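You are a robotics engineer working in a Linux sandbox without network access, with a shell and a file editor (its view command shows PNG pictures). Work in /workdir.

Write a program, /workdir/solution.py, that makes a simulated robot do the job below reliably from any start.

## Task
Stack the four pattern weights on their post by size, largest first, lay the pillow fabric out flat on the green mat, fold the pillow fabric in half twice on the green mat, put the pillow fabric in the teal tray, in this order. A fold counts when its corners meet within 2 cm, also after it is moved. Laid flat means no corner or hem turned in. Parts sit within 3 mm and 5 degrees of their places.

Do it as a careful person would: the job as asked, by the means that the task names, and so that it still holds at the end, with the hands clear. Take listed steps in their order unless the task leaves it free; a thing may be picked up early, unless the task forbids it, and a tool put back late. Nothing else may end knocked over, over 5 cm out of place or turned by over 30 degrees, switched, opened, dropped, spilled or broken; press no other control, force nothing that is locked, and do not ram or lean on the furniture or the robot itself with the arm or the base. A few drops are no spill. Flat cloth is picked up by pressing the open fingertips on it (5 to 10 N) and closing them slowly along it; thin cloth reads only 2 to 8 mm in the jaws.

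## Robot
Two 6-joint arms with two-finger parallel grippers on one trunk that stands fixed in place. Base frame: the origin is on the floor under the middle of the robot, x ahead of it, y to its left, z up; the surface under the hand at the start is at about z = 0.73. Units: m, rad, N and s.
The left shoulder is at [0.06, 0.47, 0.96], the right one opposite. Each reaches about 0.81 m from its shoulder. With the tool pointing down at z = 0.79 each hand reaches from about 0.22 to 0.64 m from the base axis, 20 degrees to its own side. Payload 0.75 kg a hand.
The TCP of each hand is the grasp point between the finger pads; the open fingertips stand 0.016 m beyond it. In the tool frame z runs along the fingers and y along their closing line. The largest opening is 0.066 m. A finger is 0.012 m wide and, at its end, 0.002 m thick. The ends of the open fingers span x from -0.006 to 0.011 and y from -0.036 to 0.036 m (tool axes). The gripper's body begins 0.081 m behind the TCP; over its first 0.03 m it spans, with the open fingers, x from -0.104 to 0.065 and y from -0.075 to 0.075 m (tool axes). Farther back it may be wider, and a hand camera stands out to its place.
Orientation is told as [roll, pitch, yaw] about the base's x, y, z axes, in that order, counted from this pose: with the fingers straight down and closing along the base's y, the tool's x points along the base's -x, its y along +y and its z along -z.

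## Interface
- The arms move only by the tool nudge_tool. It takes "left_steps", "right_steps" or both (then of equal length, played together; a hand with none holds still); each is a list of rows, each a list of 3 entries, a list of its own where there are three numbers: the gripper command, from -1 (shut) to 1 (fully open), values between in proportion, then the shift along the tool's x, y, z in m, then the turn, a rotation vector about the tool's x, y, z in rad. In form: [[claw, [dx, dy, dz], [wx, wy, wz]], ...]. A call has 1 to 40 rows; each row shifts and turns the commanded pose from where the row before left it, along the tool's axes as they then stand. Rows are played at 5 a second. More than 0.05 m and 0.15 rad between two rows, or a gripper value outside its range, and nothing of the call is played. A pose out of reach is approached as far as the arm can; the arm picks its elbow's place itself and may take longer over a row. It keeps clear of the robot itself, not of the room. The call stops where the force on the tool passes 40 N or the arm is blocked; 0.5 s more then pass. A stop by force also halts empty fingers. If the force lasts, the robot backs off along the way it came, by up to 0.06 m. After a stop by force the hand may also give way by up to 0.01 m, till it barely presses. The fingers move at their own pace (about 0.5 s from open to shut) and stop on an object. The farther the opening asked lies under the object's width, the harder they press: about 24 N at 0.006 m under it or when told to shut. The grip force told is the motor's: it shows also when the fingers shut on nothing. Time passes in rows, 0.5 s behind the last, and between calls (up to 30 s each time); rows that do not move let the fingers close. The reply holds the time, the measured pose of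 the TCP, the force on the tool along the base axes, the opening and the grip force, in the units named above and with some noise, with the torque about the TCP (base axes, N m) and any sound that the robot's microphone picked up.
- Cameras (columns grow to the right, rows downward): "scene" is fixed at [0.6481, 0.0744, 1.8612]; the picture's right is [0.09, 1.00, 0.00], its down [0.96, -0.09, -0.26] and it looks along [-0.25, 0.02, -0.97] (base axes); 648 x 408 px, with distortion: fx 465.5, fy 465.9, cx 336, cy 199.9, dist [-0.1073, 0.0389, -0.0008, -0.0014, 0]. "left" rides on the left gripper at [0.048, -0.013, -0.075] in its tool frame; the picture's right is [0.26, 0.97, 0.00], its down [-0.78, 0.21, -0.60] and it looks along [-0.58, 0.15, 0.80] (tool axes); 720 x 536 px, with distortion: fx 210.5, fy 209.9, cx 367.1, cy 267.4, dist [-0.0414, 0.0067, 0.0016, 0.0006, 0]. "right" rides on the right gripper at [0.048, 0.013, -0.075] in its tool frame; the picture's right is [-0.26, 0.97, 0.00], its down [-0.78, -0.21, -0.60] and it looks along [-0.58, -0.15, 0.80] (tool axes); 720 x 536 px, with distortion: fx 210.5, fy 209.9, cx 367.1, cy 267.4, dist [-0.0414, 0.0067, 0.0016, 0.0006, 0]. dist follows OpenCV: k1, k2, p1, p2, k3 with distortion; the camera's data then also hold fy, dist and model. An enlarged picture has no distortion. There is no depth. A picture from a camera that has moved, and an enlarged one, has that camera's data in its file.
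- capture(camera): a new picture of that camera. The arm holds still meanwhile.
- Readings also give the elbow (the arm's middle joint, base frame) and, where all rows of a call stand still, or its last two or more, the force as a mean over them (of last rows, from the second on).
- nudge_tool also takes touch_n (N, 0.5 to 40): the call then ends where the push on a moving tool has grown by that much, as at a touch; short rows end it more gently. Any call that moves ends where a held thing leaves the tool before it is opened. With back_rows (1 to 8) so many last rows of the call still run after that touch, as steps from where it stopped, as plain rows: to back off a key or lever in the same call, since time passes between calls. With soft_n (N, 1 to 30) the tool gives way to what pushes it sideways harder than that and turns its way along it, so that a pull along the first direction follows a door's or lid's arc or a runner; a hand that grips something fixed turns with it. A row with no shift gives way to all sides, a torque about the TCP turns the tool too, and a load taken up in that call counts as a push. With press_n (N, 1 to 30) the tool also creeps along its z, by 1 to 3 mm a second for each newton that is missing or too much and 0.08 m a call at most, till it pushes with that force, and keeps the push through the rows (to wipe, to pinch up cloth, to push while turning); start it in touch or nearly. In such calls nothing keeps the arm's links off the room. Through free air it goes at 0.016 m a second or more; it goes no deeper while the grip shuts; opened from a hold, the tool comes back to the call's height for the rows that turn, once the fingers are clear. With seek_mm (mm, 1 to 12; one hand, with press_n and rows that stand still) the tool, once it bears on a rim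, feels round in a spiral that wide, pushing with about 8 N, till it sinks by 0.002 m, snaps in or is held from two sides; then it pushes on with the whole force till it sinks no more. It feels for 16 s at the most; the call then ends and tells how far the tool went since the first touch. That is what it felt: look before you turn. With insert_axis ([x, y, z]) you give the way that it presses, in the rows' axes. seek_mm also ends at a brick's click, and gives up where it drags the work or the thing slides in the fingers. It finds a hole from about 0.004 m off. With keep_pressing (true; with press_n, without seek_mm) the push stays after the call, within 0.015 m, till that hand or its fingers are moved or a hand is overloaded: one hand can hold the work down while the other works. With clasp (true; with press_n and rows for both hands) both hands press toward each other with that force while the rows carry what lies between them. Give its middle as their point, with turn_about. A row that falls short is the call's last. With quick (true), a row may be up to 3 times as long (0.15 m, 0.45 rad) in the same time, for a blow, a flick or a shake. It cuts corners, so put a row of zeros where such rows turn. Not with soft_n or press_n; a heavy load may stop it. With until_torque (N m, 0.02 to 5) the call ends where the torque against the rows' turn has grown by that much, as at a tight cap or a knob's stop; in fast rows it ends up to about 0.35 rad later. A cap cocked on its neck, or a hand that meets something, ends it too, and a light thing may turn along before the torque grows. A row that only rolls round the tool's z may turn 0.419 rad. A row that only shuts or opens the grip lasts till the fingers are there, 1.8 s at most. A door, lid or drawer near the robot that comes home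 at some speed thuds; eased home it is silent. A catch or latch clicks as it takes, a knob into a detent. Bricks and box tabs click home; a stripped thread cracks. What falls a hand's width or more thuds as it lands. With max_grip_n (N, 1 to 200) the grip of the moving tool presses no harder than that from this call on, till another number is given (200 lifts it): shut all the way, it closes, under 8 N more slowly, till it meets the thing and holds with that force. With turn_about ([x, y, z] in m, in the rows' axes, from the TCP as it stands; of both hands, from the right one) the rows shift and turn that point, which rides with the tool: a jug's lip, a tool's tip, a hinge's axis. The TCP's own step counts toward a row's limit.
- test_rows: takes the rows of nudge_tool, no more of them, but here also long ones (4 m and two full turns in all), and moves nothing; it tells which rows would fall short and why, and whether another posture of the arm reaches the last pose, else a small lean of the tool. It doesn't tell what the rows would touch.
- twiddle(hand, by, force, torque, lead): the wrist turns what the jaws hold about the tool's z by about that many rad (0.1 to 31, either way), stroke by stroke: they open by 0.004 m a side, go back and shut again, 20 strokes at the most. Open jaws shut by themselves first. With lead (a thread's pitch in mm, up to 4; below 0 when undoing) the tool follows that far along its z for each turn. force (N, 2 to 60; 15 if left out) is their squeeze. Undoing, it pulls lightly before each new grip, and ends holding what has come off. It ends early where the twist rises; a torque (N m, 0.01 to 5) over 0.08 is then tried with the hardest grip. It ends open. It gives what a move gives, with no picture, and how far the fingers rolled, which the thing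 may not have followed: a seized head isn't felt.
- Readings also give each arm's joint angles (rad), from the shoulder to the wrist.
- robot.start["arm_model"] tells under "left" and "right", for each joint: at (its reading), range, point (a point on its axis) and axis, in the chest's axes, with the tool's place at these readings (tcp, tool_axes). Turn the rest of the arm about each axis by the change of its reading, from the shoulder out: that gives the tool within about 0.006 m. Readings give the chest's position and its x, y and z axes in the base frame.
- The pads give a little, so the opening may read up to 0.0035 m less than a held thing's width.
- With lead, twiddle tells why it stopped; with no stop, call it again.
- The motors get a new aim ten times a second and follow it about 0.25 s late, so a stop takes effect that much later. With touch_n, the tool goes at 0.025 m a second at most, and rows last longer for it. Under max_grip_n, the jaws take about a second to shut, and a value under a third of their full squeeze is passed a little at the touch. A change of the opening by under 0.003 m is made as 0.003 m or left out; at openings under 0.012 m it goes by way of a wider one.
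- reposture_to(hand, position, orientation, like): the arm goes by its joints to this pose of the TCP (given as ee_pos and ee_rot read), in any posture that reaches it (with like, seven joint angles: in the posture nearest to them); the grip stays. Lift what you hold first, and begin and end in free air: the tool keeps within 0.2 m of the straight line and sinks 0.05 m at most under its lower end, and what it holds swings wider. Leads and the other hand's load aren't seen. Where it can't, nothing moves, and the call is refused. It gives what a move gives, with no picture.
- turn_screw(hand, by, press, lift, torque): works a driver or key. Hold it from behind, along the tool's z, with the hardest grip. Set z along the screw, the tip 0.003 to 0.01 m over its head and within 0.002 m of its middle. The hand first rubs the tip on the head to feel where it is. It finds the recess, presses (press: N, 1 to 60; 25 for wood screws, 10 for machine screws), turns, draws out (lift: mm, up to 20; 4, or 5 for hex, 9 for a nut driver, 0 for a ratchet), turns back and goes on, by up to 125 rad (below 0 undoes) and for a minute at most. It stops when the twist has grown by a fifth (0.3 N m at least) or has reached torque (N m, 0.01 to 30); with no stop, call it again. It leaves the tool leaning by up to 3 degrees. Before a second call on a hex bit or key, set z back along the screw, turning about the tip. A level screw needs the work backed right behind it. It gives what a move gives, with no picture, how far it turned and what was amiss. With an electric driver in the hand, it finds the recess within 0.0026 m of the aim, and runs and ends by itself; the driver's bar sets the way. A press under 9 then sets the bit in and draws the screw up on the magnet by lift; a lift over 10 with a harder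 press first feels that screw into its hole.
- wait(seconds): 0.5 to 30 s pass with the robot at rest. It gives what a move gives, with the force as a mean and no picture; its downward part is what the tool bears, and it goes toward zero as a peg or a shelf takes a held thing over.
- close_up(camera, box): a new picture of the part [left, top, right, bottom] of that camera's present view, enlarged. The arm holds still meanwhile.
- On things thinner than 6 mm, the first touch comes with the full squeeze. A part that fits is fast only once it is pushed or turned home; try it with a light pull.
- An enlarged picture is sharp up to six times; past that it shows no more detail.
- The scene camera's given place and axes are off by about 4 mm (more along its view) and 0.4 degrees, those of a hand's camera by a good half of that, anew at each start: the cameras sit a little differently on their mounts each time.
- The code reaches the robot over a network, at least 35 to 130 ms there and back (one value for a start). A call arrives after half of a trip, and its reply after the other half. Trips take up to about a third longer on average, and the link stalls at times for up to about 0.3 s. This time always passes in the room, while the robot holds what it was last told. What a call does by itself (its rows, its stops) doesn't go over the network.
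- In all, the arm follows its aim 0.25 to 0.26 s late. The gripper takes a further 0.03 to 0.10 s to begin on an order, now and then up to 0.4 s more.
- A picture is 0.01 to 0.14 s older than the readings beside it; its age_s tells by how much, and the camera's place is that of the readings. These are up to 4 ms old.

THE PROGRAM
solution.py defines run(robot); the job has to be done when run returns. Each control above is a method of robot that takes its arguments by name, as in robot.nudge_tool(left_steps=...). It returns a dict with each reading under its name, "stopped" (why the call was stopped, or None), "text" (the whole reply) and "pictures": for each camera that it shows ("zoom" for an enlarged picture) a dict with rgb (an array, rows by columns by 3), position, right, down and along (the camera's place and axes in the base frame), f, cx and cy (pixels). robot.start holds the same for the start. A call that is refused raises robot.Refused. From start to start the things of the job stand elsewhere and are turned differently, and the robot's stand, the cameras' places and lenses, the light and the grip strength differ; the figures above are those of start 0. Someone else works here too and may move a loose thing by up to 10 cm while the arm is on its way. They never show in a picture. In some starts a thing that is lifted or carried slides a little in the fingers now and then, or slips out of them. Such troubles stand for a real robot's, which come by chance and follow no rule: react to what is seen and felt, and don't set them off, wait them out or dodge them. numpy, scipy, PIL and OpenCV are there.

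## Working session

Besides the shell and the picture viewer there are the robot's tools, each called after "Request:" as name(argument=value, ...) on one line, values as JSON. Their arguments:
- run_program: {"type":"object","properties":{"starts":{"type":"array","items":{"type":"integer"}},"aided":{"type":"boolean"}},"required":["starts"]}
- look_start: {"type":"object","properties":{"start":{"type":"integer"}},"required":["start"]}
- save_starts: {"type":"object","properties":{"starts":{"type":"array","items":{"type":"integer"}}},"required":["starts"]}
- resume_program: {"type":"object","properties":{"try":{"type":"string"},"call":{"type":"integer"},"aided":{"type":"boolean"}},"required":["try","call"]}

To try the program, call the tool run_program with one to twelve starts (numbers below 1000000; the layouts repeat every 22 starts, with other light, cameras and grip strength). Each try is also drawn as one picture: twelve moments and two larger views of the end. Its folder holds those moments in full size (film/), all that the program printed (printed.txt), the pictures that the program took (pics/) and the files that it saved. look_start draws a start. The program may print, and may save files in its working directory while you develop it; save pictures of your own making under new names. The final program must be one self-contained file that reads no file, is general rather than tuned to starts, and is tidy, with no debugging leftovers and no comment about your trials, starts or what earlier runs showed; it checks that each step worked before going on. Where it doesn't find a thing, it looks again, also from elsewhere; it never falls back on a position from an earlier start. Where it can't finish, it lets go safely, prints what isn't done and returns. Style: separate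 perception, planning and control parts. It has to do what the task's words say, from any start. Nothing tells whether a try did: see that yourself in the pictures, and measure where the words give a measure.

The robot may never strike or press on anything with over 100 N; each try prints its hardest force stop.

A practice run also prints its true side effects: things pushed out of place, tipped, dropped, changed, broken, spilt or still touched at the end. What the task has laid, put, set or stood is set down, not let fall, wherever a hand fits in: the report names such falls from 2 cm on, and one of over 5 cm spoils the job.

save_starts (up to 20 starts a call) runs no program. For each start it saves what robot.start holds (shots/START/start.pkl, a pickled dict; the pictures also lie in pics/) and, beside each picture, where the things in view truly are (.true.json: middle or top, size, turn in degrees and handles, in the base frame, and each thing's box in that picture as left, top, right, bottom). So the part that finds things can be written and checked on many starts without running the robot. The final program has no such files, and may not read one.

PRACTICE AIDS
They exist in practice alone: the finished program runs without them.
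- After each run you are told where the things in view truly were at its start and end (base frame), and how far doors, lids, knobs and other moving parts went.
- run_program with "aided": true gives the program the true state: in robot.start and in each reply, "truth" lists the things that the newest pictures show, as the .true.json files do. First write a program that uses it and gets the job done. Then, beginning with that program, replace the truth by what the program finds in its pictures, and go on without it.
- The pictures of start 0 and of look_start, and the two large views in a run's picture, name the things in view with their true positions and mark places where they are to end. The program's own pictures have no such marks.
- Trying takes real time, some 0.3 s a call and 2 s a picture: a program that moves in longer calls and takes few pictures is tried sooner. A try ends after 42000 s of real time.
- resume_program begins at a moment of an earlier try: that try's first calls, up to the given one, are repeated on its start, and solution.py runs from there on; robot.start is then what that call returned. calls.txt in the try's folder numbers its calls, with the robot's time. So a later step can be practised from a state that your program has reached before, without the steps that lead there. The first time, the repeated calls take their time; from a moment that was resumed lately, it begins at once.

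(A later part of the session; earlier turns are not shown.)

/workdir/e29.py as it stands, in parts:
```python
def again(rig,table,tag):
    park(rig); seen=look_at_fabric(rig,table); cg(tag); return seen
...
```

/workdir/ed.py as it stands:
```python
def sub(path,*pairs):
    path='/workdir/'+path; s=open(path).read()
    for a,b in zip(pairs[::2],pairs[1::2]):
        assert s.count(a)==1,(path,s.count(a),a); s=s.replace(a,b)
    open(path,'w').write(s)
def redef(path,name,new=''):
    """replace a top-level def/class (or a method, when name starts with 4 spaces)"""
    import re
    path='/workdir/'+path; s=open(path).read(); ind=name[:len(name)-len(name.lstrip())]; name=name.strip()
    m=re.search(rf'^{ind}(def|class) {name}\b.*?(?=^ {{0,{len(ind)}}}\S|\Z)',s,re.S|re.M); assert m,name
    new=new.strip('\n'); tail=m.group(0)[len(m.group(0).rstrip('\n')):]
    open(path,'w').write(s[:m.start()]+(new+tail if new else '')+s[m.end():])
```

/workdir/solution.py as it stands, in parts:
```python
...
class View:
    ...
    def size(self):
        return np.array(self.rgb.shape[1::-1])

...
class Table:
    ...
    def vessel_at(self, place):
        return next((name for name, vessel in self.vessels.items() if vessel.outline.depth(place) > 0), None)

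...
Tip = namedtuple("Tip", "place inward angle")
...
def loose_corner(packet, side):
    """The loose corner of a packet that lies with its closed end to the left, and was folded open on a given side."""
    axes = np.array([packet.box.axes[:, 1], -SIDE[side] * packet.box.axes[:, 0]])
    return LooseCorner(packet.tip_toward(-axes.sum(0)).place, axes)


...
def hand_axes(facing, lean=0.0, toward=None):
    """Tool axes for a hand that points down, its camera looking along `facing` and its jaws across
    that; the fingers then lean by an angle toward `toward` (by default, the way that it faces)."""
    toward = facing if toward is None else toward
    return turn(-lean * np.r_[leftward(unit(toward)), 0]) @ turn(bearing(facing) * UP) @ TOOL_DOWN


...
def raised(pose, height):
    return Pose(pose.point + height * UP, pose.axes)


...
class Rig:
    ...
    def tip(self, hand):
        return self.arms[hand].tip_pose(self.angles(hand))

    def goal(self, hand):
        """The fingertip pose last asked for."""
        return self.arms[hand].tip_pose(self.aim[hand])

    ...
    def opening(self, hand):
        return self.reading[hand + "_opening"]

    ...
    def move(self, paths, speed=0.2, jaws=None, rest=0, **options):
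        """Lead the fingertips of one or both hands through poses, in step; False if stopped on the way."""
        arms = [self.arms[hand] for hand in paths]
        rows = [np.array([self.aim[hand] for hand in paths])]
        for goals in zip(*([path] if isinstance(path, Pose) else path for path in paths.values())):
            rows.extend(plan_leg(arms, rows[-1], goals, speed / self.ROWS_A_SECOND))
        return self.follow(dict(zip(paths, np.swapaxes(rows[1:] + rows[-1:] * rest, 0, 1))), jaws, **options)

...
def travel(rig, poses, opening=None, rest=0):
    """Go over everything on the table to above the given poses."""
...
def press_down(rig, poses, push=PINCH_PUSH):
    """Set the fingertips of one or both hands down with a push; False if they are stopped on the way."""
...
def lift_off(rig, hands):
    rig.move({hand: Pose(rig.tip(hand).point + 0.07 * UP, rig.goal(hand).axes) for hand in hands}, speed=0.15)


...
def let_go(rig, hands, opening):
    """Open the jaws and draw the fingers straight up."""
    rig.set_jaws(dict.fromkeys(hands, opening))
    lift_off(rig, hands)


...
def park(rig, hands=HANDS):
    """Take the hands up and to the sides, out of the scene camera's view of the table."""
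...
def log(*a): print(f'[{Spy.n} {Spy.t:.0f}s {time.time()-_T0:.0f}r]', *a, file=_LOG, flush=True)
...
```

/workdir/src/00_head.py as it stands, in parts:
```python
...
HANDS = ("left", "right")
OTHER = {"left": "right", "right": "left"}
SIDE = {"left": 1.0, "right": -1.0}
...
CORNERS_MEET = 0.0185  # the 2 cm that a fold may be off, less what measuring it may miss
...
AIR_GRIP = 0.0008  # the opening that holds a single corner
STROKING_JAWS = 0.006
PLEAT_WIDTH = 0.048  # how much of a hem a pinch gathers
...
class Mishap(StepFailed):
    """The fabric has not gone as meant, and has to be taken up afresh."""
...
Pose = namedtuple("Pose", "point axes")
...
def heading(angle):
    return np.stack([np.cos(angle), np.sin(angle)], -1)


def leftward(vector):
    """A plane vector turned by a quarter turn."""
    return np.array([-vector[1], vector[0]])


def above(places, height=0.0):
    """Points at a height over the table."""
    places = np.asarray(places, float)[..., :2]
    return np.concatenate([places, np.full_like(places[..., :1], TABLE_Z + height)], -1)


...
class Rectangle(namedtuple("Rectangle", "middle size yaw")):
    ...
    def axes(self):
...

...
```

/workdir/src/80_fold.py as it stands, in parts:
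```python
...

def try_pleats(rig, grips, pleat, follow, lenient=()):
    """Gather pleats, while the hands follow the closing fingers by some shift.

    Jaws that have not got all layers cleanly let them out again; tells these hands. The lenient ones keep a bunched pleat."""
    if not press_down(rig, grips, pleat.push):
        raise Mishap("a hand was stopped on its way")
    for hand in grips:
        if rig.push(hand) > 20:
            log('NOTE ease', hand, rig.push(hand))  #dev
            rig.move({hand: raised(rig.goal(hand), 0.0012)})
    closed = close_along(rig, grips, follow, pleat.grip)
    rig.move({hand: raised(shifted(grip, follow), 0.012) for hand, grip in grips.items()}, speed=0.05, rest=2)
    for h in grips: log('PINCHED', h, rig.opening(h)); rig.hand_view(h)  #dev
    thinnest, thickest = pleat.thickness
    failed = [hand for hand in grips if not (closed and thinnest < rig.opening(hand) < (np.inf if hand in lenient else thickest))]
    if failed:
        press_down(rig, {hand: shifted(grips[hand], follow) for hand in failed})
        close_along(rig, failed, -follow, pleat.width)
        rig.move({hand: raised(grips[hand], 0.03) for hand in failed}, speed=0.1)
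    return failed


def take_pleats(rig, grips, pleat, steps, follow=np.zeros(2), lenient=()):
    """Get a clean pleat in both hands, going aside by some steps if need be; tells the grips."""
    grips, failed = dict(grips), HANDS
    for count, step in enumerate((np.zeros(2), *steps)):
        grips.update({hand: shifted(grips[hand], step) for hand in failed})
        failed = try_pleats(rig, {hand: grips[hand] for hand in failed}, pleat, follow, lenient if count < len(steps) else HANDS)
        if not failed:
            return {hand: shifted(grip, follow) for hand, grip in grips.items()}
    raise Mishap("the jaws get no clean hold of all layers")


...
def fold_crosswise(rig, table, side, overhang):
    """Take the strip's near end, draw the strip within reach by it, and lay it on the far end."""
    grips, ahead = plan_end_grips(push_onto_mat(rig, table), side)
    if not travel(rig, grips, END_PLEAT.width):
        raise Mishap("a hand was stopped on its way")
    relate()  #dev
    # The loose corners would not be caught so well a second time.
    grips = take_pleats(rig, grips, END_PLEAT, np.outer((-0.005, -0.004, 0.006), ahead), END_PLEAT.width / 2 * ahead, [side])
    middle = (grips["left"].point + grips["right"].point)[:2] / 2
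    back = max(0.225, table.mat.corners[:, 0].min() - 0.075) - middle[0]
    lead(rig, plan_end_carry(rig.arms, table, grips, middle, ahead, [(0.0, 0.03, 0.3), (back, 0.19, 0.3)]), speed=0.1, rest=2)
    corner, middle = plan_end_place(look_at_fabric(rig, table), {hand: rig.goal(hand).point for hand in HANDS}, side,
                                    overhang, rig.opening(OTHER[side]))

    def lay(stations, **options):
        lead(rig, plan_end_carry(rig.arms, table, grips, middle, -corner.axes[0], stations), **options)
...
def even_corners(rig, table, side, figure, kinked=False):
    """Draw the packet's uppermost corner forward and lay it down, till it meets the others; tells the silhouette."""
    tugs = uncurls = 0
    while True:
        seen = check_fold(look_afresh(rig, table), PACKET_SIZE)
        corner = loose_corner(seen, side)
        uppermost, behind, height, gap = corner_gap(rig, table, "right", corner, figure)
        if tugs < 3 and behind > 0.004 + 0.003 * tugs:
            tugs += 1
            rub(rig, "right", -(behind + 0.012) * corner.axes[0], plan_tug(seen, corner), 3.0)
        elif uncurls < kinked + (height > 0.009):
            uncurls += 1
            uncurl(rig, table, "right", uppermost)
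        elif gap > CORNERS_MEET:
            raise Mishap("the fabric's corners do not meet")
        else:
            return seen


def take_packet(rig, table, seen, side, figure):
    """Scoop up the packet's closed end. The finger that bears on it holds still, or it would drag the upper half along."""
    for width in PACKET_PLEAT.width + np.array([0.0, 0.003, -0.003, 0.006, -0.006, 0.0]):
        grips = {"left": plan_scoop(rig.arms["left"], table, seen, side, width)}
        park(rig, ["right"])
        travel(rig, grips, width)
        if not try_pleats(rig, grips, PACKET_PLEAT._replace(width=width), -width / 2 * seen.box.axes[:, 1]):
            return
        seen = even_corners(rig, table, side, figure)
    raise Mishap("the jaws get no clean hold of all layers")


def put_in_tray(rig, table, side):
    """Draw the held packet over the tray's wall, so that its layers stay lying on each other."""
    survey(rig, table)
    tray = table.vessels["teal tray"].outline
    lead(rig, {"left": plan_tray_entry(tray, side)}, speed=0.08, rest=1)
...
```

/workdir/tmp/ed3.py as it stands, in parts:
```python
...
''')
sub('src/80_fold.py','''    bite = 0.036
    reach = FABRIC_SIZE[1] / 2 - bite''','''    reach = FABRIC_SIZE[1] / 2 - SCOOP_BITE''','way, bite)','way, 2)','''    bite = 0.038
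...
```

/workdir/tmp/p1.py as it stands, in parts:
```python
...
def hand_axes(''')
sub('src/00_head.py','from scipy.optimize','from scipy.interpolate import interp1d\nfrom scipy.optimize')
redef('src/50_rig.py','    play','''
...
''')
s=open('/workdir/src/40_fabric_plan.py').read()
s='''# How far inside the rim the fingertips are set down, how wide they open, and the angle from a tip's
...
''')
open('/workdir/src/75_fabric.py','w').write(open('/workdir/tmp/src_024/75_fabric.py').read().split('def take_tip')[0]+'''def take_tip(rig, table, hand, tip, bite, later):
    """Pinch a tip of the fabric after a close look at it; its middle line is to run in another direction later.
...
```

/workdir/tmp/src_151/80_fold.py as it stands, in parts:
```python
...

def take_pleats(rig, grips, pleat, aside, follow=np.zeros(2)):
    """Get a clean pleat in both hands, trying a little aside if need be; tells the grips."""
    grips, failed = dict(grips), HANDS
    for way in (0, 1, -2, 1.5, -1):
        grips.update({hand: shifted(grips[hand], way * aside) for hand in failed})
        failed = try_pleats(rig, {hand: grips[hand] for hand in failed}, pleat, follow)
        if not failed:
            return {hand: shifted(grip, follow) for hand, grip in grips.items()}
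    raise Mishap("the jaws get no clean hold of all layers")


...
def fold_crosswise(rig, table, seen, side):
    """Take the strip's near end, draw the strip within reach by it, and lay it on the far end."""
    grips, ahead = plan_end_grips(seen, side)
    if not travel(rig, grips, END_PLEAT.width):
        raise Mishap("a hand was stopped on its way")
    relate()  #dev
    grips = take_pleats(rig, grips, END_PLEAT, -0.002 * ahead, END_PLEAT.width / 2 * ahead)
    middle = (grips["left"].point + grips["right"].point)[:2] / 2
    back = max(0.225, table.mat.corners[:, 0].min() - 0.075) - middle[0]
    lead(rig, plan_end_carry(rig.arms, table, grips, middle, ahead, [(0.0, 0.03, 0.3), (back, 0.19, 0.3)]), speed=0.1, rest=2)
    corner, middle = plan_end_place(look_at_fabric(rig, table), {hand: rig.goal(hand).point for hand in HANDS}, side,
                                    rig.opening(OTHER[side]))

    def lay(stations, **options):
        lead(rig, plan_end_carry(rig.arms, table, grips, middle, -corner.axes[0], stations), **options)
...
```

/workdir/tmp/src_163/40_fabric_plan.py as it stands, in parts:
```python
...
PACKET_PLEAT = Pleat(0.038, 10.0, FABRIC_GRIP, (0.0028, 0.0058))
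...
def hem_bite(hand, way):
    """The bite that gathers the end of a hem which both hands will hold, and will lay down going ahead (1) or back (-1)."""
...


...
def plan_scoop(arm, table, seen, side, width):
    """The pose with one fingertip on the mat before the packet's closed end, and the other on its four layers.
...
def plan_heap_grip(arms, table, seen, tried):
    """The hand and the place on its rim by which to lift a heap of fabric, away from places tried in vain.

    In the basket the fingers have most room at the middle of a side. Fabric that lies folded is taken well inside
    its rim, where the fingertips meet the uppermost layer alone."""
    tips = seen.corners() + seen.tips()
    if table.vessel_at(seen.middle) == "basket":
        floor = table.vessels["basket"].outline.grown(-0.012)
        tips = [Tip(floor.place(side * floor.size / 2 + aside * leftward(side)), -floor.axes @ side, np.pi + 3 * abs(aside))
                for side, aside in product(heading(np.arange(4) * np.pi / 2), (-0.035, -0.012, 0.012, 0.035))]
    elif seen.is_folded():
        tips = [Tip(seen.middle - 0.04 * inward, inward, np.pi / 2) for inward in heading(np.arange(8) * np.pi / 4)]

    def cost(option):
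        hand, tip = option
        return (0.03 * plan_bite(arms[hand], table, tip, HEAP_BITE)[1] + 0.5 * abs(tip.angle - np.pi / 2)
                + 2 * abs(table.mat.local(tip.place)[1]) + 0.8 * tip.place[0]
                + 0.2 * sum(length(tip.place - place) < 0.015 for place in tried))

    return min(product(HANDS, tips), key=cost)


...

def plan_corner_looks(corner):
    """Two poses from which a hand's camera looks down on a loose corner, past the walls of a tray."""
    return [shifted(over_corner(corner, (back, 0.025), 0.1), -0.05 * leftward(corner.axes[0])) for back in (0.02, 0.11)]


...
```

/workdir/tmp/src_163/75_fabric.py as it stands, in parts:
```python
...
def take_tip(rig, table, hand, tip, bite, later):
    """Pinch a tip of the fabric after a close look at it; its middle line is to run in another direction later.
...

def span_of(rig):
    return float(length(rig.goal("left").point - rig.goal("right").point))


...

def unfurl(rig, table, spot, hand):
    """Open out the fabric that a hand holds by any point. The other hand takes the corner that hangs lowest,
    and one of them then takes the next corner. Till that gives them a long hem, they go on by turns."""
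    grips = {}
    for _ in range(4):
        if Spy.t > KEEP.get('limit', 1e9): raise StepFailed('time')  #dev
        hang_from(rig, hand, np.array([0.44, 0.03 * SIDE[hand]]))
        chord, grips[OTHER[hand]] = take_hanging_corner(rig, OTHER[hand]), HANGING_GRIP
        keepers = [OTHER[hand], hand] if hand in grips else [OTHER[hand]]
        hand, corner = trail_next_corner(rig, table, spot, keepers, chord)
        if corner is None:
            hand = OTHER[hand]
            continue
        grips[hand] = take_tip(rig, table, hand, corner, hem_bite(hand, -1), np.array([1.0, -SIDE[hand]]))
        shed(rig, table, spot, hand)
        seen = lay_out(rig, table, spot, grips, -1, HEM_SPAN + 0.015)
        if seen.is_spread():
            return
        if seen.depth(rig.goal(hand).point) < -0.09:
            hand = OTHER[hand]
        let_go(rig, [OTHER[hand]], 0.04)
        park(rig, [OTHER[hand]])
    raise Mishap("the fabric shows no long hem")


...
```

```bash
cd /workdir && cat > tmp/ed2.py <<'EOF'
import sys; sys.path.insert(0,'/workdir')
from ed import *
sub('src/00_head.py','''STROKING_JAWS = 0.006''','''ONE_LAYER = 0.00275  # the widest opening at which that grip has a pleat of a single layer
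STROKING_JAWS = 0.006''')
sub('src/40_fabric_plan.py','''    In the basket the fingers have most room at the middle of a side. Fabric that lies folded is taken well inside
    its rim, where the fingertips meet the uppermost layer alone."""''','''    In the basket the fingers have most room at the middle of a side. Fabric that lies folded is pinched well inside
    its rim and along its length, so that the fingertips gather the uppermost layer alone."""''',
'''        tips = [Tip(seen.middle - 0.04 * inward, inward, np.pi / 2) for inward in heading(np.arange(8) * np.pi / 4)]
''','''        across, along = seen.box.axes.T[np.argsort(seen.box.size)]
        tips = [Tip(seen.middle + end * (seen.box.size.max() / 2 - 0.09) * along + (aside - 0.036) * inward, inward, np.pi / 2)
                for end, inward, aside in product((-1, 1), (across, -across), (-0.025, 0.0, 0.025))]
''',
'''def plan_corner_looks(corner):''','''def plan_pin(corner):
    """The pose in which shut fingertips hold all layers down behind a packet's loose corner, clear of the other hand."""
    along = corner.axes[0]
    return Pose(above(corner.place + (0.06, 0.03) @ corner.axes, 0.003), hand_axes(-leftward(along), 0.45, along))


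def plan_corner_looks(corner):''')
sub('src/75_fabric.py','''def span_of(rig):''','''def keep_one_layer(rig, hand):
    """Tell whether a pinch has a single layer; several would never fall apart, and are put down again."""
    if rig.opening(hand) < ONE_LAYER:
        return True
    log('NOTE layers')  #dev
    rig.move({hand: raised(rig.goal(hand), -0.028)}, speed=0.1)
    let_go(rig, [hand], PLEAT_WIDTH)
    return False


def span_of(rig):''',
'''        if corner is None:
            hand = OTHER[hand]
            continue
        grips[hand] = take_tip(rig, table, hand, corner, hem_bite(hand, -1), np.array([1.0, -SIDE[hand]]))
''','''        if corner:
            grips[hand] = take_tip(rig, table, hand, corner, hem_bite(hand, -1), np.array([1.0, -SIDE[hand]]))
        if not (corner and keep_one_layer(rig, hand)):
            park(rig, [hand])
            hand = OTHER[hand]
            continue
''',
'''            unfurl(rig, table, spot, hand)
''','''            if table.vessel_at(tip.place) == "basket" or keep_one_layer(rig, hand):
                unfurl(rig, table, spot, hand)
''')
redef('src/80_fold.py','take_packet','''def take_packet(rig, table, seen, side, figure):
    """Scoop up the packet's closed end. Lest the upper layers be dragged along, the other hand pins them,
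    and the finger that bears on them holds still."""
    for width in PACKET_PLEAT.width + np.array([0.0, 0.003, -0.003, 0.006, -0.006, 0.0]):
        grips = {"left": plan_scoop(rig.arms["left"], table, seen, side, width)}
        pins = {"right": plan_pin(loose_corner(seen, side))}
        if not (travel(rig, pins, STROKING_JAWS) and travel(rig, grips, width) and press_down(rig, pins, 9.0)):
            raise Mishap("a hand was stopped on its way")
        failed = try_pleats(rig, grips, PACKET_PLEAT._replace(width=width), -width / 2 * seen.box.axes[:, 1])
        lift_off(rig, pins)
        park(rig, pins)
        if not failed:
            return
        seen = even_corners(rig, table, side, figure)
    raise Mishap("the jaws get no clean hold of all layers")
''')
sub('src/80_fold.py','''        elif uncurls < kinked + (height > 0.009):''','''        elif uncurls < kinked + (height > 0.009) * (3 if CORNERS_MEET < gap < 0.027 else 1):''',
'''    # The loose corners would not be caught so well a second time.
''','','''END_PLEAT.width / 2 * ahead, [side])''','''END_PLEAT.width / 2 * ahead)''',
'''def try_pleats(rig, grips, pleat, follow, lenient=()):''','''def try_pleats(rig, grips, pleat, follow, lenient=False):''',
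'''tells these hands. The lenient ones keep a bunched pleat."""''','''tells these hands. If lenient, they keep a bunched pleat."""''',
'''(np.inf if hand in lenient else thickest)''','''(np.inf if lenient else thickest)''',
'''follow=np.zeros(2), lenient=()):''','''follow=np.zeros(2)):''',
'''lenient if count < len(steps) else HANDS)''','''lenient=count == len(steps))''')
EOF
python3 tmp/ed2.py && grep -n "def park" -A14 src/*.py | cut -d- -f2- ; ./v.sh e38.py "dict(limit=650)" && python3 tmp/undef.py solution.py | head
```

```text
src/60_calib.py:3:def park(rig, hands=HANDS):
4-    """Take the hands up and to the sides, out of the scene camera's view of the table."""
5-    for _ in range(3):
6-        paths = {}
7-        for hand in hands:
8-            arm, now = rig.arms[hand], rig.goal(hand)
9-            facing = heading(-SIDE[hand] * 1.2)
10-            end = Pose(above(arm.shoulder[:2] + 0.27 * facing, 0.27), hand_axes(facing))
11-            halfway = blend(now, end, 0.3)
12-            if rig.aim[hand][4] < 0 or abs(rig.aim[hand][3]) > 1.7:  # the wrist is bent back or turned over
13-                rig.move({hand: Pose(np.maximum(now.point, above(now.point, 0.16)), now.axes)})
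14-                rig.swing(hand, end)
15-                halfway = end
16-            paths[hand] = [Pose(np.r_[halfway.point[:2], max(halfway.point[2], TABLE_Z + 0.18)], halfway.axes), end]
17-        if rig.move(paths, speed=0.23):
unused local waves in phases
unused local run in find_rim
unused local across in hem_corners
unused local run in __init__
unused local local in hanging_tip
unused local lowest in overreach
unused local share in plan_leg
unused local ahead in plan_tray_entry
unused local floor in plan_heap_grip
unused local along in plan_heap_grip
```

Request:
run_program(starts=[240,241,242,243,244,245,246,247,248,249,250,251], aided=true)

```text
start 240: the program ran to its end; ended at 652 s after 464 calls; force stops 0; side effects: none; picture: runs/169_start240/film.png
truly, at the start (base frame, m): weight post middle [0.549, -0.414, 0.772], turned -23.0 degrees; large pattern weight middle [0.388, -0.441, 0.744], turned -93.0 degrees; medium pattern weight middle [0.299, -0.368, 0.744], turned -93.0 degrees; small pattern weight middle [0.295, -0.446, 0.744], turned -93.0 degrees; tiny pattern weight middle [0.365, -0.366, 0.744], turned 6.0 degrees; pillow fabric middle [0.628, 0.343, 0.753], its own corners [[0.723, 0.421, 0.745], [0.551, 0.445, 0.739], [0.519, 0.274, 0.739], [0.72, 0.247, 0.747]], 28% lying open; green mat top [0.475, -0.025, 0.73], turned 90.0 degrees; fabric tray top [0.377, 0.359, 0.734], turned -86.0 degrees; pattern weight tray middle [0.343, -0.409, 0.736], turned -93.0 degrees; teal tray middle [0.377, 0.359, 0.75], turned -86.0 degrees; remnant basket middle [0.628, 0.34, 0.76], turned -99.0 degrees
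truly, at the end (base frame, m): weight post middle [0.549, -0.414, 0.772], turned -23.0 degrees; large pattern weight middle [0.388, -0.441, 0.744], turned -93.0 degrees; medium pattern weight middle [0.299, -0.368, 0.744], turned -93.0 degrees; small pattern weight middle [0.295, -0.446, 0.744], turned -93.0 degrees; tiny pattern weight middle [0.365, -0.366, 0.744], turned 6.0 degrees; pillow fabric middle [0.387, -0.038, 0.737], its own corners [[0.29, -0.098, 0.736], [0.325, -0.139, 0.731], [0.322, -0.147, 0.732], [0.344, -0.132, 0.74]], 27% lying open; green mat top [0.475, -0.025, 0.73], turned 90.0 degrees; fabric tray top [0.377, 0.359, 0.734], turned -86.0 degrees; teal tray middle [0.377, 0.359, 0.75], turned -86.0 degrees; pattern weight tray middle [0.343, -0.409, 0.736], turned -93.0 degrees

start 241: the program ran to its end; ended at 996 s after 654 calls; force stops 0; side effects: none; picture: runs/169_start241/film.png
truly, at the start (base frame, m): weight post middle [0.556, -0.243, 0.772], turned 134.0 degrees; large pattern weight middle [0.404, -0.331, 0.744], turned -93.0 degrees; medium pattern weight middle [0.315, -0.258, 0.744], turned -93.0 degrees; small pattern weight middle [0.317, -0.325, 0.744], turned 107.0 degrees; tiny pattern weight middle [0.377, -0.255, 0.744], turned -66.0 degrees; pillow fabric middle [0.693, 0.452, 0.753], its own corners [[0.734, 0.569, 0.745], [0.575, 0.5, 0.739], [0.636, 0.337, 0.739], [0.822, 0.419, 0.747]], 27% lying open; green mat top [0.475, 0.075, 0.73], turned 90.0 degrees; fabric tray top [0.389, 0.5, 0.734], turned -90.0 degrees; pattern weight tray middle [0.359, -0.299, 0.736], turned -93.0 degrees
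truly, at the end (base frame, m): weight post middle [0.645, -0.277, 0.772], turned 135.0 degrees; large pattern weight middle [0.404, -0.331, 0.744], turned -93.0 degrees; medium pattern weight middle [0.315, -0.258, 0.744], turned -93.0 degrees; small pattern weight middle [0.317, -0.325, 0.744], turned 107.0 degrees; tiny pattern weight middle [0.377, -0.255, 0.744], turned -66.0 degrees; pillow fabric middle [0.383, 0.144, 0.735], its own corners [[0.321, 0.041, 0.733], [0.305, 0.048, 0.731], [0.302, 0.037, 0.731], [0.315, 0.044, 0.734]], 28% lying open; green mat top [0.475, 0.075, 0.73], turned 90.0 degrees; fabric tray top [0.389, 0.5, 0.734], turned -90.0 degrees; pattern weight tray middle [0.359, -0.299, 0.736], turned -93.0 degrees

start 242: the program ran to its end; ended at 801 s after 562 calls; force stops 3, the hardest at 52 N; side effects: none; picture: runs/169_start242/film.png
truly, at the start (base frame, m): weight post middle [0.554, -0.252, 0.772], turned 93.0 degrees; large pattern weight middle [0.424, -0.294, 0.744], turned -69.0 degrees; medium pattern weight middle [0.313, -0.263, 0.744], turned -69.0 degrees; small pattern weight middle [0.332, -0.328, 0.744], turned -79.0 degrees; tiny pattern weight middle [0.396, -0.222, 0.744], turned -69.0 degrees; pillow fabric middle [0.685, 0.479, 0.753], its own corners [[0.739, 0.59, 0.745], [0.573, 0.54, 0.739], [0.615, 0.371, 0.739], [0.809, 0.431, 0.747]], 27% lying open; green mat top [0.475, 0.075, 0.73], turned 90.0 degrees; fabric tray top [0.39, 0.48, 0.734], turned -93.0 degrees; teal tray middle [0.39, 0.48, 0.75], turned -93.0 degrees; pattern weight tray middle [0.369, -0.283, 0.736], turned -69.0 degrees
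truly, at the end (base frame, m): weight post middle [0.554, -0.252, 0.772], turned 93.0 degrees; large pattern weight middle [0.424, -0.294, 0.744], turned -69.0 degrees; medium pattern weight middle [0.313, -0.263, 0.744], turned -69.0 degrees; small pattern weight middle [0.332, -0.328, 0.744], turned -79.0 degrees; tiny pattern weight middle [0.396, -0.222, 0.744], turned -69.0 degrees; pillow fabric middle [0.408, 0.057, 0.746], its own corners [[0.406, 0.205, 0.754], [0.454, 0.011, 0.734], [0.334, -0.072, 0.731], [0.373, 0.183, 0.731]], 24% lying open; green mat top [0.475, 0.075, 0.73], turned 90.0 degrees; fabric tray top [0.39, 0.48, 0.734], turned -93.0 degrees; pattern weight tray middle [0.369, -0.283, 0.736], turned -69.0 degrees; teal tray middle [0.39, 0.48, 0.75], turned -93.0 degrees

start 243: the program ran to its end; ended at 875 s after 612 calls; force stops 0; side effects: none; picture: runs/169_start243/film.png
truly, at the start (base frame, m): weight post middle [0.565, -0.33, 0.772], turned -36.0 degrees; large pattern weight middle [0.406, -0.416, 0.744], turned -94.0 degrees; medium pattern weight middle [0.318, -0.342, 0.744], turned -94.0 degrees; small pattern weight middle [0.331, -0.428, 0.744], turned -92.0 degrees; tiny pattern weight middle [0.412, -0.34, 0.744], turned -94.0 degrees; pillow fabric middle [0.647, 0.384, 0.753], its own corners [[0.762, 0.43, 0.745], [0.605, 0.505, 0.739], [0.523, 0.352, 0.739], [0.706, 0.266, 0.747]], 28% lying open; green mat top [0.475, -0.025, 0.73], turned 90.0 degrees; fabric tray top [0.37, 0.328, 0.734], turned -85.0 degrees; teal tray middle [0.37, 0.328, 0.75], turned -85.0 degrees; pattern weight tray middle [0.362, -0.383, 0.736], turned -94.0 degrees
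truly, at the end (base frame, m): weight post middle [0.565, -0.33, 0.772], turned -36.0 degrees; large pattern weight middle [0.406, -0.416, 0.744], turned -94.0 degrees; medium pattern weight middle [0.318, -0.342, 0.744], turned -94.0 degrees; small pattern weight middle [0.331, -0.428, 0.744], turned -92.0 degrees; tiny pattern weight middle [0.412, -0.34, 0.744], turned -94.0 degrees; pillow fabric middle [0.389, -0.027, 0.734], its own corners [[0.331, -0.149, 0.733], [0.338, -0.139, 0.733], [0.325, -0.128, 0.735], [0.327, -0.129, 0.731]], 27% lying open; green mat top [0.475, -0.025, 0.73], turned 90.0 degrees; fabric tray top [0.37, 0.328, 0.734], turned -85.0 degrees; teal tray middle [0.37, 0.328, 0.75], turned -85.0 degrees; pattern weight tray middle [0.362, -0.383, 0.736], turned -94.0 degrees

start 244: the program ran to its end; ended at 578 s after 401 calls; force stops 0; side effects: none; picture: runs/169_start244/film.png
truly, at the start (base frame, m): weight post middle [0.533, -0.404, 0.772], turned 109.0 degrees; large pattern weight middle [0.398, -0.451, 0.744], turned -98.0 degrees; medium pattern weight middle [0.315, -0.371, 0.744], turned -98.0 degrees; small pattern weight middle [0.305, -0.449, 0.744], turned -98.0 degrees; tiny pattern weight middle [0.409, -0.375, 0.744], turned -98.0 degrees; pillow fabric middle [0.696, 0.342, 0.753], its own corners [[0.748, 0.454, 0.745], [0.583, 0.402, 0.739], [0.628, 0.234, 0.739], [0.82, 0.296, 0.747]], 27% lying open; green mat top [0.475, -0.025, 0.73], turned 90.0 degrees; fabric tray top [0.383, 0.321, 0.734], turned -81.0 degrees; pattern weight tray middle [0.356, -0.415, 0.736], turned -98.0 degrees; teal tray middle [0.383, 0.321, 0.75], turned -81.0 degrees
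truly, at the end (base frame, m): weight post middle [0.533, -0.404, 0.772], turned 109.0 degrees; large pattern weight middle [0.398, -0.451, 0.744], turned -98.0 degrees; medium pattern weight middle [0.315, -0.371, 0.744], turned -98.0 degrees; small pattern weight middle [0.305, -0.449, 0.744], turned -98.0 degrees; tiny pattern weight middle [0.409, -0.375, 0.744], turned -98.0 degrees; pillow fabric middle [0.389, 0.321, 0.738], its own corners [[0.331, 0.216, 0.744], [0.337, 0.206, 0.735], [0.329, 0.204, 0.736], [0.335, 0.216, 0.742]], 27% lying open; green mat top [0.475, -0.025, 0.73], turned 90.0 degrees; fabric tray top [0.383, 0.321, 0.734], turned -81.0 degrees; teal tray middle [0.383, 0.321, 0.75], turned -81.0 degrees; remnant basket middle [0.698, 0.34, 0.76], turned -74.0 degrees; pattern weight tray middle [0.356, -0.415, 0.736], turned -98.0 degrees

start 245: the program ran to its end; ended at 687 s after 462 calls; force stops 0; side effects: none; picture: runs/169_start245/film.png
truly, at the start (base frame, m): weight post middle [0.569, -0.28, 0.772], turned -178.0 degrees; large pattern weight middle [0.437, -0.343, 0.744], turned -105.0 degrees; medium pattern weight middle [0.364, -0.253, 0.744], turned -105.0 degrees; small pattern weight middle [0.331, -0.317, 0.744], turned -63.0 degrees; tiny pattern weight middle [0.457, -0.268, 0.744], turned -105.0 degrees; pillow fabric middle [0.679, 0.483, 0.753], its own corners [[0.743, 0.588, 0.745], [0.573, 0.554, 0.739], [0.6, 0.382, 0.739], [0.798, 0.423, 0.747]], 28% lying open; green mat top [0.475, 0.075, 0.73], turned 90.0 degrees; fabric tray top [0.384, 0.413, 0.734], turned -91.0 degrees; teal tray middle [0.384, 0.413, 0.75], turned -91.0 degrees; pattern weight tray middle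 [0.399, -0.302, 0.736], turned -105.0 degrees
truly, at the end (base frame, m): weight post middle [0.569, -0.28, 0.772], turned -178.0 degrees; large pattern weight middle [0.437, -0.343, 0.744], turned -105.0 degrees; medium pattern weight middle [0.364, -0.253, 0.744], turned -105.0 degrees; small pattern weight middle [0.331, -0.317, 0.744], turned -63.0 degrees; tiny pattern weight middle [0.457, -0.268, 0.744], turned -105.0 degrees; pillow fabric middle [0.52, 0.097, 0.732], its own corners [[0.665, -0.133, 0.731], [0.669, 0.287, 0.741], [0.385, 0.28, 0.732], [0.356, -0.108, 0.734]], 95% lying open; green mat top [0.475, 0.075, 0.73], turned 90.0 degrees; fabric tray top [0.384, 0.413, 0.734], turned -91.0 degrees; pattern weight tray middle [0.399, -0.302, 0.736], turned -105.0 degrees; teal tray middle [0.384, 0.413, 0.75], turned -91.0 degrees

start 246: the program ran to its end; ended at 714 s after 476 calls; force stops 1, the hardest at 53 N; side effects: pillow fabric is still touched; picture: runs/169_start246/film.png
truly, at the start (base frame, m): weight post middle [0.562, -0.352, 0.772], turned 2.0 degrees; large pattern weight middle [0.422, -0.427, 0.744], turned 68.0 degrees; medium pattern weight middle [0.326, -0.364, 0.744], turned -77.0 degrees; small pattern weight middle [0.344, -0.44, 0.744], turned -77.0 degrees; tiny pattern weight middle [0.415, -0.334, 0.744], turned -77.0 degrees; pillow fabric middle [0.63, 0.399, 0.753], its own corners [[0.716, 0.488, 0.745], [0.543, 0.492, 0.739], [0.53, 0.319, 0.739], [0.733, 0.315, 0.747]], 27% lying open; green mat top [0.475, -0.025, 0.73], turned 90.0 degrees; fabric tray top [0.368, 0.356, 0.734], turned -88.0 degrees; pattern weight tray middle [0.38, -0.39, 0.736], turned -77.0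 degrees; teal tray middle [0.368, 0.356, 0.75], turned -88.0 degrees
truly, at the end (base frame, m): weight post middle [0.562, -0.352, 0.772], turned 2.0 degrees; large pattern weight middle [0.422, -0.427, 0.744], turned 68.0 degrees; medium pattern weight middle [0.326, -0.364, 0.744], turned -77.0 degrees; small pattern weight middle [0.344, -0.44, 0.744], turned -77.0 degrees; tiny pattern weight middle [0.415, -0.334, 0.744], turned -77.0 degrees; pillow fabric middle [0.368, -0.05, 0.74], its own corners [[0.289, 0.142, 0.764], [0.341, -0.186, 0.77], [0.471, -0.051, 0.731], [0.541, -0.004, 0.744]], 40% lying open; green mat top [0.475, -0.025, 0.73], turned 90.0 degrees; fabric tray top [0.368, 0.356, 0.734], turned -88.0 degrees; teal tray middle [0.368, 0.356, 0.75], turned -88.0 degrees; pattern weight tray middle [0.38, -0.39, 0.736], turned -77.0 degrees; remnant basket middle [0.631, 0.396, 0.76], turned -93.0 degrees

start 247: the program ran to its end; ended at 661 s after 492 calls; force stops 0; side effects: none; picture: runs/169_start247/film.png
truly, at the start (base frame, m): weight post middle [0.574, -0.277, 0.772], turned -60.0 degrees; large pattern weight middle [0.427, -0.377, 0.744], turned -82.0 degrees; medium pattern weight middle [0.344, -0.328, 0.744], turned -149.0 degrees; small pattern weight middle [0.337, -0.4, 0.744], turned -82.0 degrees; tiny pattern weight middle [0.419, -0.289, 0.744], turned 31.0 degrees; pillow fabric middle [0.681, 0.433, 0.753], its own corners [[0.752, 0.534, 0.745], [0.58, 0.512, 0.739], [0.595, 0.338, 0.739], [0.795, 0.366, 0.747]], 27% lying open; green mat top [0.475, 0.025, 0.73], turned 90.0 degrees; fabric tray top [0.385, 0.411, 0.734], turned -86.0 degrees; pattern weight tray middle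 [0.377, -0.354, 0.736], turned -82.0 degrees; teal tray middle [0.385, 0.411, 0.75], turned -86.0 degrees
truly, at the end (base frame, m): weight post middle [0.574, -0.277, 0.772], turned -60.0 degrees; large pattern weight middle [0.427, -0.377, 0.744], turned -82.0 degrees; medium pattern weight middle [0.344, -0.328, 0.744], turned -149.0 degrees; small pattern weight middle [0.337, -0.4, 0.744], turned -82.0 degrees; tiny pattern weight middle [0.419, -0.289, 0.744], turned 31.0 degrees; pillow fabric middle [0.369, 0.011, 0.734], its own corners [[0.438, -0.204, 0.731], [0.443, 0.193, 0.732], [0.435, 0.216, 0.732], [0.441, -0.181, 0.732]], 49% lying open; green mat top [0.475, 0.025, 0.73], turned 90.0 degrees; fabric tray top [0.385, 0.411, 0.734], turned -86.0 degrees; pattern weight tray middle [0.377, -0.354, 0.736], turned -82.0 degrees; teal tray middle [0.385, 0.411, 0.75], turned -86.0 degrees

start 248: the program ran to its end; ended at 732 s after 476 calls; force stops 0; side effects: none; picture: runs/169_start248/film.png
truly, at the start (base frame, m): weight post middle [0.544, -0.309, 0.772], turned -153.0 degrees; large pattern weight middle [0.416, -0.442, 0.744], turned -94.0 degrees; medium pattern weight middle [0.328, -0.368, 0.744], turned -94.0 degrees; small pattern weight middle [0.325, -0.454, 0.744], turned -151.0 degrees; tiny pattern weight middle [0.421, -0.365, 0.744], turned -94.0 degrees; pillow fabric middle [0.656, 0.328, 0.753], its own corners [[0.773, 0.368, 0.745], [0.621, 0.451, 0.739], [0.53, 0.303, 0.739], [0.709, 0.207, 0.747]], 27% lying open; green mat top [0.475, -0.025, 0.73], turned 90.0 degrees; fabric tray top [0.366, 0.381, 0.734], turned -96.0 degrees; teal tray middle [0.366, 0.381, 0.75], turned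 -96.0 degrees
truly, at the end (base frame, m): weight post middle [0.544, -0.309, 0.772], turned -153.0 degrees; large pattern weight middle [0.416, -0.442, 0.744], turned -94.0 degrees; medium pattern weight middle [0.328, -0.368, 0.744], turned -94.0 degrees; small pattern weight middle [0.325, -0.454, 0.744], turned -151.0 degrees; tiny pattern weight middle [0.421, -0.365, 0.744], turned -94.0 degrees; pillow fabric middle [0.368, 0.374, 0.738], its own corners [[0.274, 0.304, 0.736], [0.295, 0.265, 0.735], [0.288, 0.265, 0.736], [0.288, 0.284, 0.739]], 27% lying open; green mat top [0.475, -0.025, 0.73], turned 90.0 degrees; fabric tray top [0.366, 0.381, 0.734], turned -96.0 degrees; teal tray middle [0.366, 0.381, 0.75], turned -96.0 degrees; pattern weight tray middle [0.371, -0.409, 0.736], turned -94.0 degrees

start 249: the program ran to its end; ended at 896 s after 613 calls; force stops 0; side effects: none; picture: runs/169_start249/film.png
truly, at the start (base frame, m): weight post middle [0.573, -0.366, 0.772], turned 131.0 degrees; large pattern weight middle [0.403, -0.447, 0.744], turned -94.0 degrees; medium pattern weight middle [0.324, -0.37, 0.744], turned 111.0 degrees; small pattern weight middle [0.325, -0.443, 0.744], turned 1.0 degrees; tiny pattern weight middle [0.408, -0.371, 0.744], turned -94.0 degrees; pillow fabric middle [0.65, 0.318, 0.753], its own corners [[0.746, 0.395, 0.745], [0.574, 0.422, 0.739], [0.54, 0.251, 0.739], [0.741, 0.222, 0.747]], 27% lying open; green mat top [0.475, -0.025, 0.73], turned 90.0 degrees; fabric tray top [0.394, 0.366, 0.734], turned -94.0 degrees; teal tray middle [0.394, 0.366, 0.75], turned -94.0 degrees; pattern weight tray middle [0.358, -0.414, 0.736], turned -94.0 degrees; remnant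 basket middle [0.65, 0.315, 0.76], turned -100.0 degrees
truly, at the end (base frame, m): weight post middle [0.573, -0.366, 0.772], turned 131.0 degrees; large pattern weight middle [0.403, -0.447, 0.744], turned -94.0 degrees; medium pattern weight middle [0.324, -0.37, 0.744], turned 111.0 degrees; small pattern weight middle [0.325, -0.443, 0.744], turned 1.0 degrees; tiny pattern weight middle [0.408, -0.371, 0.744], turned -94.0 degrees; pillow fabric middle [0.458, -0.067, 0.731], its own corners [[0.583, -0.31, 0.731], [0.632, 0.118, 0.732], [0.336, 0.168, 0.733], [0.281, -0.261, 0.736]], 99% lying open; green mat top [0.475, -0.025, 0.73], turned 90.0 degrees; fabric tray top [0.394, 0.366, 0.734], turned -94.0 degrees; pattern weight tray middle [0.358, -0.414, 0.736], turned -94.0 degrees; teal tray middle [0.394, 0.366, 0.75], turned -94.0 degrees

start 250: the program ran to its end; ended at 687 s after 458 calls; force stops 0; side effects: none; picture: runs/169_start250/film.png
truly, at the start (base frame, m): weight post middle [0.56, -0.364, 0.772], turned -36.0 degrees; large pattern weight middle [0.422, -0.431, 0.744], turned -90.0 degrees; medium pattern weight middle [0.329, -0.364, 0.744], turned -90.0 degrees; small pattern weight middle [0.329, -0.442, 0.744], turned -90.0 degrees; tiny pattern weight middle [0.407, -0.353, 0.744], turned -172.0 degrees; pillow fabric middle [0.647, 0.312, 0.753], its own corners [[0.718, 0.412, 0.745], [0.546, 0.39, 0.739], [0.56, 0.217, 0.739], [0.761, 0.244, 0.747]], 28% lying open; green mat top [0.475, -0.025, 0.73], turned 90.0 degrees; fabric tray top [0.398, 0.363, 0.734], turned -87.0 degrees; pattern weight tray middle [0.375, -0.401, 0.736], turned -90.0 degrees
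truly, at the end (base frame, m): weight post middle [0.56, -0.364, 0.772], turned -36.0 degrees; large pattern weight middle [0.422, -0.431, 0.744], turned -90.0 degrees; medium pattern weight middle [0.329, -0.364, 0.744], turned -90.0 degrees; small pattern weight middle [0.329, -0.442, 0.744], turned -90.0 degrees; tiny pattern weight middle [0.407, -0.353, 0.744], turned -172.0 degrees; pillow fabric middle [0.524, -0.201, 0.738], its own corners [[0.478, -0.08, 0.731], [0.534, -0.301, 0.731], [0.456, -0.228, 0.745], [0.525, -0.273, 0.731]], 34% lying open; green mat top [0.475, -0.025, 0.73], turned 90.0 degrees; fabric tray top [0.398, 0.363, 0.734], turned -87.0 degrees; teal tray middle [0.398, 0.363, 0.75], turned -87.0 degrees; pattern weight tray middle [0.375, -0.401, 0.736], turned -90.0 degrees

start 251: the program ran to its end; ended at 727 s after 493 calls; force stops 0; side effects: pillow fabric is still touched; picture: runs/169_start251/film.png
truly, at the start (base frame, m): weight post middle [0.588, -0.411, 0.772], turned -172.0 degrees; large pattern weight middle [0.381, -0.424, 0.744], turned 70.0 degrees; medium pattern weight middle [0.338, -0.336, 0.744], turned -109.0 degrees; small pattern weight middle [0.313, -0.41, 0.744], turned -109.0 degrees; tiny pattern weight middle [0.429, -0.358, 0.744], turned -109.0 degrees; pillow fabric middle [0.633, 0.352, 0.753], its own corners [[0.741, 0.411, 0.745], [0.577, 0.467, 0.739], [0.514, 0.305, 0.739], [0.706, 0.242, 0.747]], 27% lying open; green mat top [0.475, -0.025, 0.73], turned 90.0 degrees; fabric tray top [0.367, 0.394, 0.734], turned -92.0 degrees; pattern weight tray middle [0.369, -0.387, 0.736], turned -109.0 degrees; teal tray middle [0.367, 0.394, 0.75], turned -92.0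 degrees
truly, at the end (base frame, m): weight post middle [0.588, -0.411, 0.772], turned -172.0 degrees; large pattern weight middle [0.38, -0.446, 0.744], turned 81.0 degrees; medium pattern weight middle [0.322, -0.368, 0.744], turned -98.0 degrees; small pattern weight middle [0.311, -0.445, 0.744], turned -98.0 degrees; tiny pattern weight middle [0.415, -0.372, 0.744], turned -98.0 degrees; pillow fabric middle [0.555, -0.043, 0.746], its own corners [[0.594, 0.195, 0.802], [0.48, -0.144, 0.759], [0.607, -0.28, 0.732], [0.478, 0.078, 0.731]], 40% lying open; green mat top [0.475, -0.025, 0.73], turned 90.0 degrees; fabric tray top [0.367, 0.394, 0.734], turned -92.0 degrees; remnant basket middle [0.633, 0.349, 0.76], turned -110.0 degrees; teal tray middle [0.367, 0.394, 0.75], turned -92.0 degrees; pattern weight tray middle [0.362, -0.412, 0.736], turned -98.0 degrees
```

```bash
cd /workdir; for s in 240 241 242 243 244 245 246 247 248 249 250 251; do echo "== $s"; grep -E "NOTE (FLAT|MISHAP|FAILED|DONE|layers|in [0-9-]|(right|left) 0)|force on the tool" runs/169_start$s/log.txt | grep -v ">>" | sed -E 's/^\[([0-9]+) ([0-9]+)s [0-9]+r\] (NOTE )?/\1@\2:/' | cut -c1-70 | tr '\n' '|'; echo; done; python3 tmp/sc.py 169; python3 tmp/f2.py 169 | cut -c1-200
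```

```text
== 240
148@212:FLAT 212 -1.0|173@256:right 0-3[-11,9,0]1-2[-8,3,0]|220@329:MISHAP the packet's corners do not lie open on each other|232@346:layers|247@365:layers|262@384:layers|277@406:layers|292@424:layers|307@445:layers|322@466:layers|337@486:layers|340@489:MISHAP the fabric does not lie flat|352@505:layers|367@525:layers|382@546:layers|397@567:layers|412@588:layers|427@607:layers|442@625:layers|457@645:layers|460@648:MISHAP the fabric does not lie flat|464@651:FAILED time|
== 241
248@353:MISHAP the fabric shows no long hem|377@570:MISHAP the fabric shows no long hem|548@827:FLAT 827 -1.0|573@876:right 0-3[-10,17,-6]1-2[-10,1,0]|650@990:MISHAP the fabric's corners do not meet|654@994:FAILED time|
== 242
299@394:MISHAP the fabric shows no long hem|480@681:FLAT 681 1.0|508@725:left 0-3[6,6,0]1-2[10,-14,12]|525@750:STOP stopped in row 4 (left hand): the force on the tool passe|535@761:STOP stopped in row 4 (left hand): the force on the tool passe|545@772:STOP stopped in row 4 (left hand): the force on the tool passe|551@779:MISHAP the jaws get no clean hold of all layers|562@800:FAILED time|
== 243
170@236:FLAT 236 1.0|198@280:left 0-3[-9,-6,2]1-2[-4,-5,0]|275@404:MISHAP the packet's corners do not lie open on each other|459@650:FLAT 650 -1.0|487@693:right 0-3[13,4,4]1-2[13,-3,0]|608@870:MISHAP the fabric's corners do not meet|612@874:FAILED time|
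== 244
208@292:FLAT 292 -1.0|233@333:right 0-3[-7,1,0]1-2[-9,8,0]|368@534:in 9|382@553:in 11|397@572:in 12|401@578:DONE 578|
== 245
128@174:layers|173@244:layers|224@327:MISHAP the fabric shows no long hem|462@685:FAILED time|
== 246
132@191:FLAT 191 -1.0|160@244:right 0-3[-8,0,1]1-2[-10,4,0]|189@285:STOP stopped in row 6 (right hand): the force on the tool pass|204@304:MISHAP the jaws get no clean hold of all layers|221@335:layers|235@356:layers|249@377:layers|263@397:layers|277@419:layers|291@438:layers|305@457:layers|319@480:layers|322@483:MISHAP the fabric does not lie flat|476@714:FAILED time|
== 247
127@171:FLAT 171 -1.0|146@196:MISHAP the fabric's corners do not meet|157@210:layers|171@230:layers|185@249:layers|200@267:layers|214@285:layers|228@303:layers|243@327:layers|257@345:layers|260@348:MISHAP the fabric does not lie flat|271@363:layers|285@382:layers|299@401:layers|314@420:layers|329@443:layers|343@461:layers|358@481:layers|372@498:layers|375@501:MISHAP the fabric does not lie flat|386@517:layers|400@535:layers|414@554:layers|429@573:layers|443@592:layers|457@613:layers|471@635:layers|485@653:layers|488@656:MISHAP the fabric does not lie flat|492@659:FAILED time|
== 248
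310@466:FLAT 466 -1.0|338@514:right 0-3[-9,5,-1]1-2[-6,4,-1]|468@721:in 6|472@727:MISHAP the fabric's corners have parted in the tray|476@731:FAILED time|
== 249
257@387:MISHAP a corner has slipped out|394@566:MISHAP no corner of the fabric hangs free|410@591:layers|424@610:layers|438@631:layers|613@894:FAILED time|
== 250
227@323:FLAT 323 -1.0|252@368:right 0-3[-10,6,-2]1-2[-6,4,-1]|327@497:MISHAP the packet's corners do not lie open on each other|449@675:MISHAP a corner has slipped out|458@686:FAILED time|
== 251
277@398:FLAT 398 -1.0|302@442:right 0-3[-10,1,-3]1-2[-2,21,0]|347@516:MISHAP the packet's corners do not lie open on each other|493@727:FAILED time|
169 244 324 r top 26 o 0.0075 was [  3,-13,  8, -9] c2 [  6, -8] pinch [  0,  0,  0,  0] back [  1,  1, -0, -1]
169 244 348 r top 27 o 0.0041 was [  4,-12,  8,-10] c2 [  5, -6] pinch [  0,  0,  0,  1] TRAY [  9,  7,  4,  2]
169 248 448 r top 24 o 0.005 was [  7, -7, 17, -2] c2 [  3,  0] pinch [  2,  1, -2, -0] TRAY [ 30, 25,  2,  4]
169 240 178 r 2 o 30 46 pre3 [-33,-21 0 [-44,-12 held3 [ -1,-12, 27] 0 [ -1,-13, -2] hand [-52, 20, 16] 3 [  9,-12, 25] end3 [ -9,  4,  7] 0 [-37, -4, 16] 1 [ -8,  3
169 243 203 l 2 o 24 38 pre3 [-40,-18 0 [-49,-12 held3 [ -0,-12, 26] 0 [ -2, -8, 18] hand [-52, 17, 17] 3 [ 10,-14, 23] end3 [ -2,  4,  2] 0 [ -9,  5,  3] 1 [ -5,  5
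169 243 492 r 2 o 28 46 pre3 [-34,-20 0 [-47,-16 held3 [  2,-13, 12] 0 [  1,-13, -1] hand [-54, 15, 13] 3 [  4, -9, 11] end3 [-15,  8,  7] 0 [-40, -1, 19] 1 [-18, -4
169 244 238 r 2 o 27 31 pre3 [-37,-14 0 [-45,-13 held3 [ -5,-10, 29] 0 [ -1,-16, -2] hand [-52, 19, 19] 3 [  6,-11, 29] end3 [-12, 12, 12] 0 [-19, 17, 18] 1 [ -7,  8
169 250 257 r 2 o 24 48 pre3 [-35,-16 0 [-46,-10 held3 [  0, -6, 30] 0 [  0, -1, 26] hand [-54, 20, 19] 3 [ 10, -6, 27] end3 [  7,  6,  2] 0 [-13,  7,  3] 1 [ -5,  4
169 251 307 r 2 o 26 41 pre3 [-34,-20 0 [-44,-20 held3 [  2, -6, 32] 0 [  1,-16, -1] hand [-60, 20, 19] 3 [ 12, -5, 29] end3 [  6,  7,  1] 0 [-25,  1,  5] 1 [ -4, 20
```

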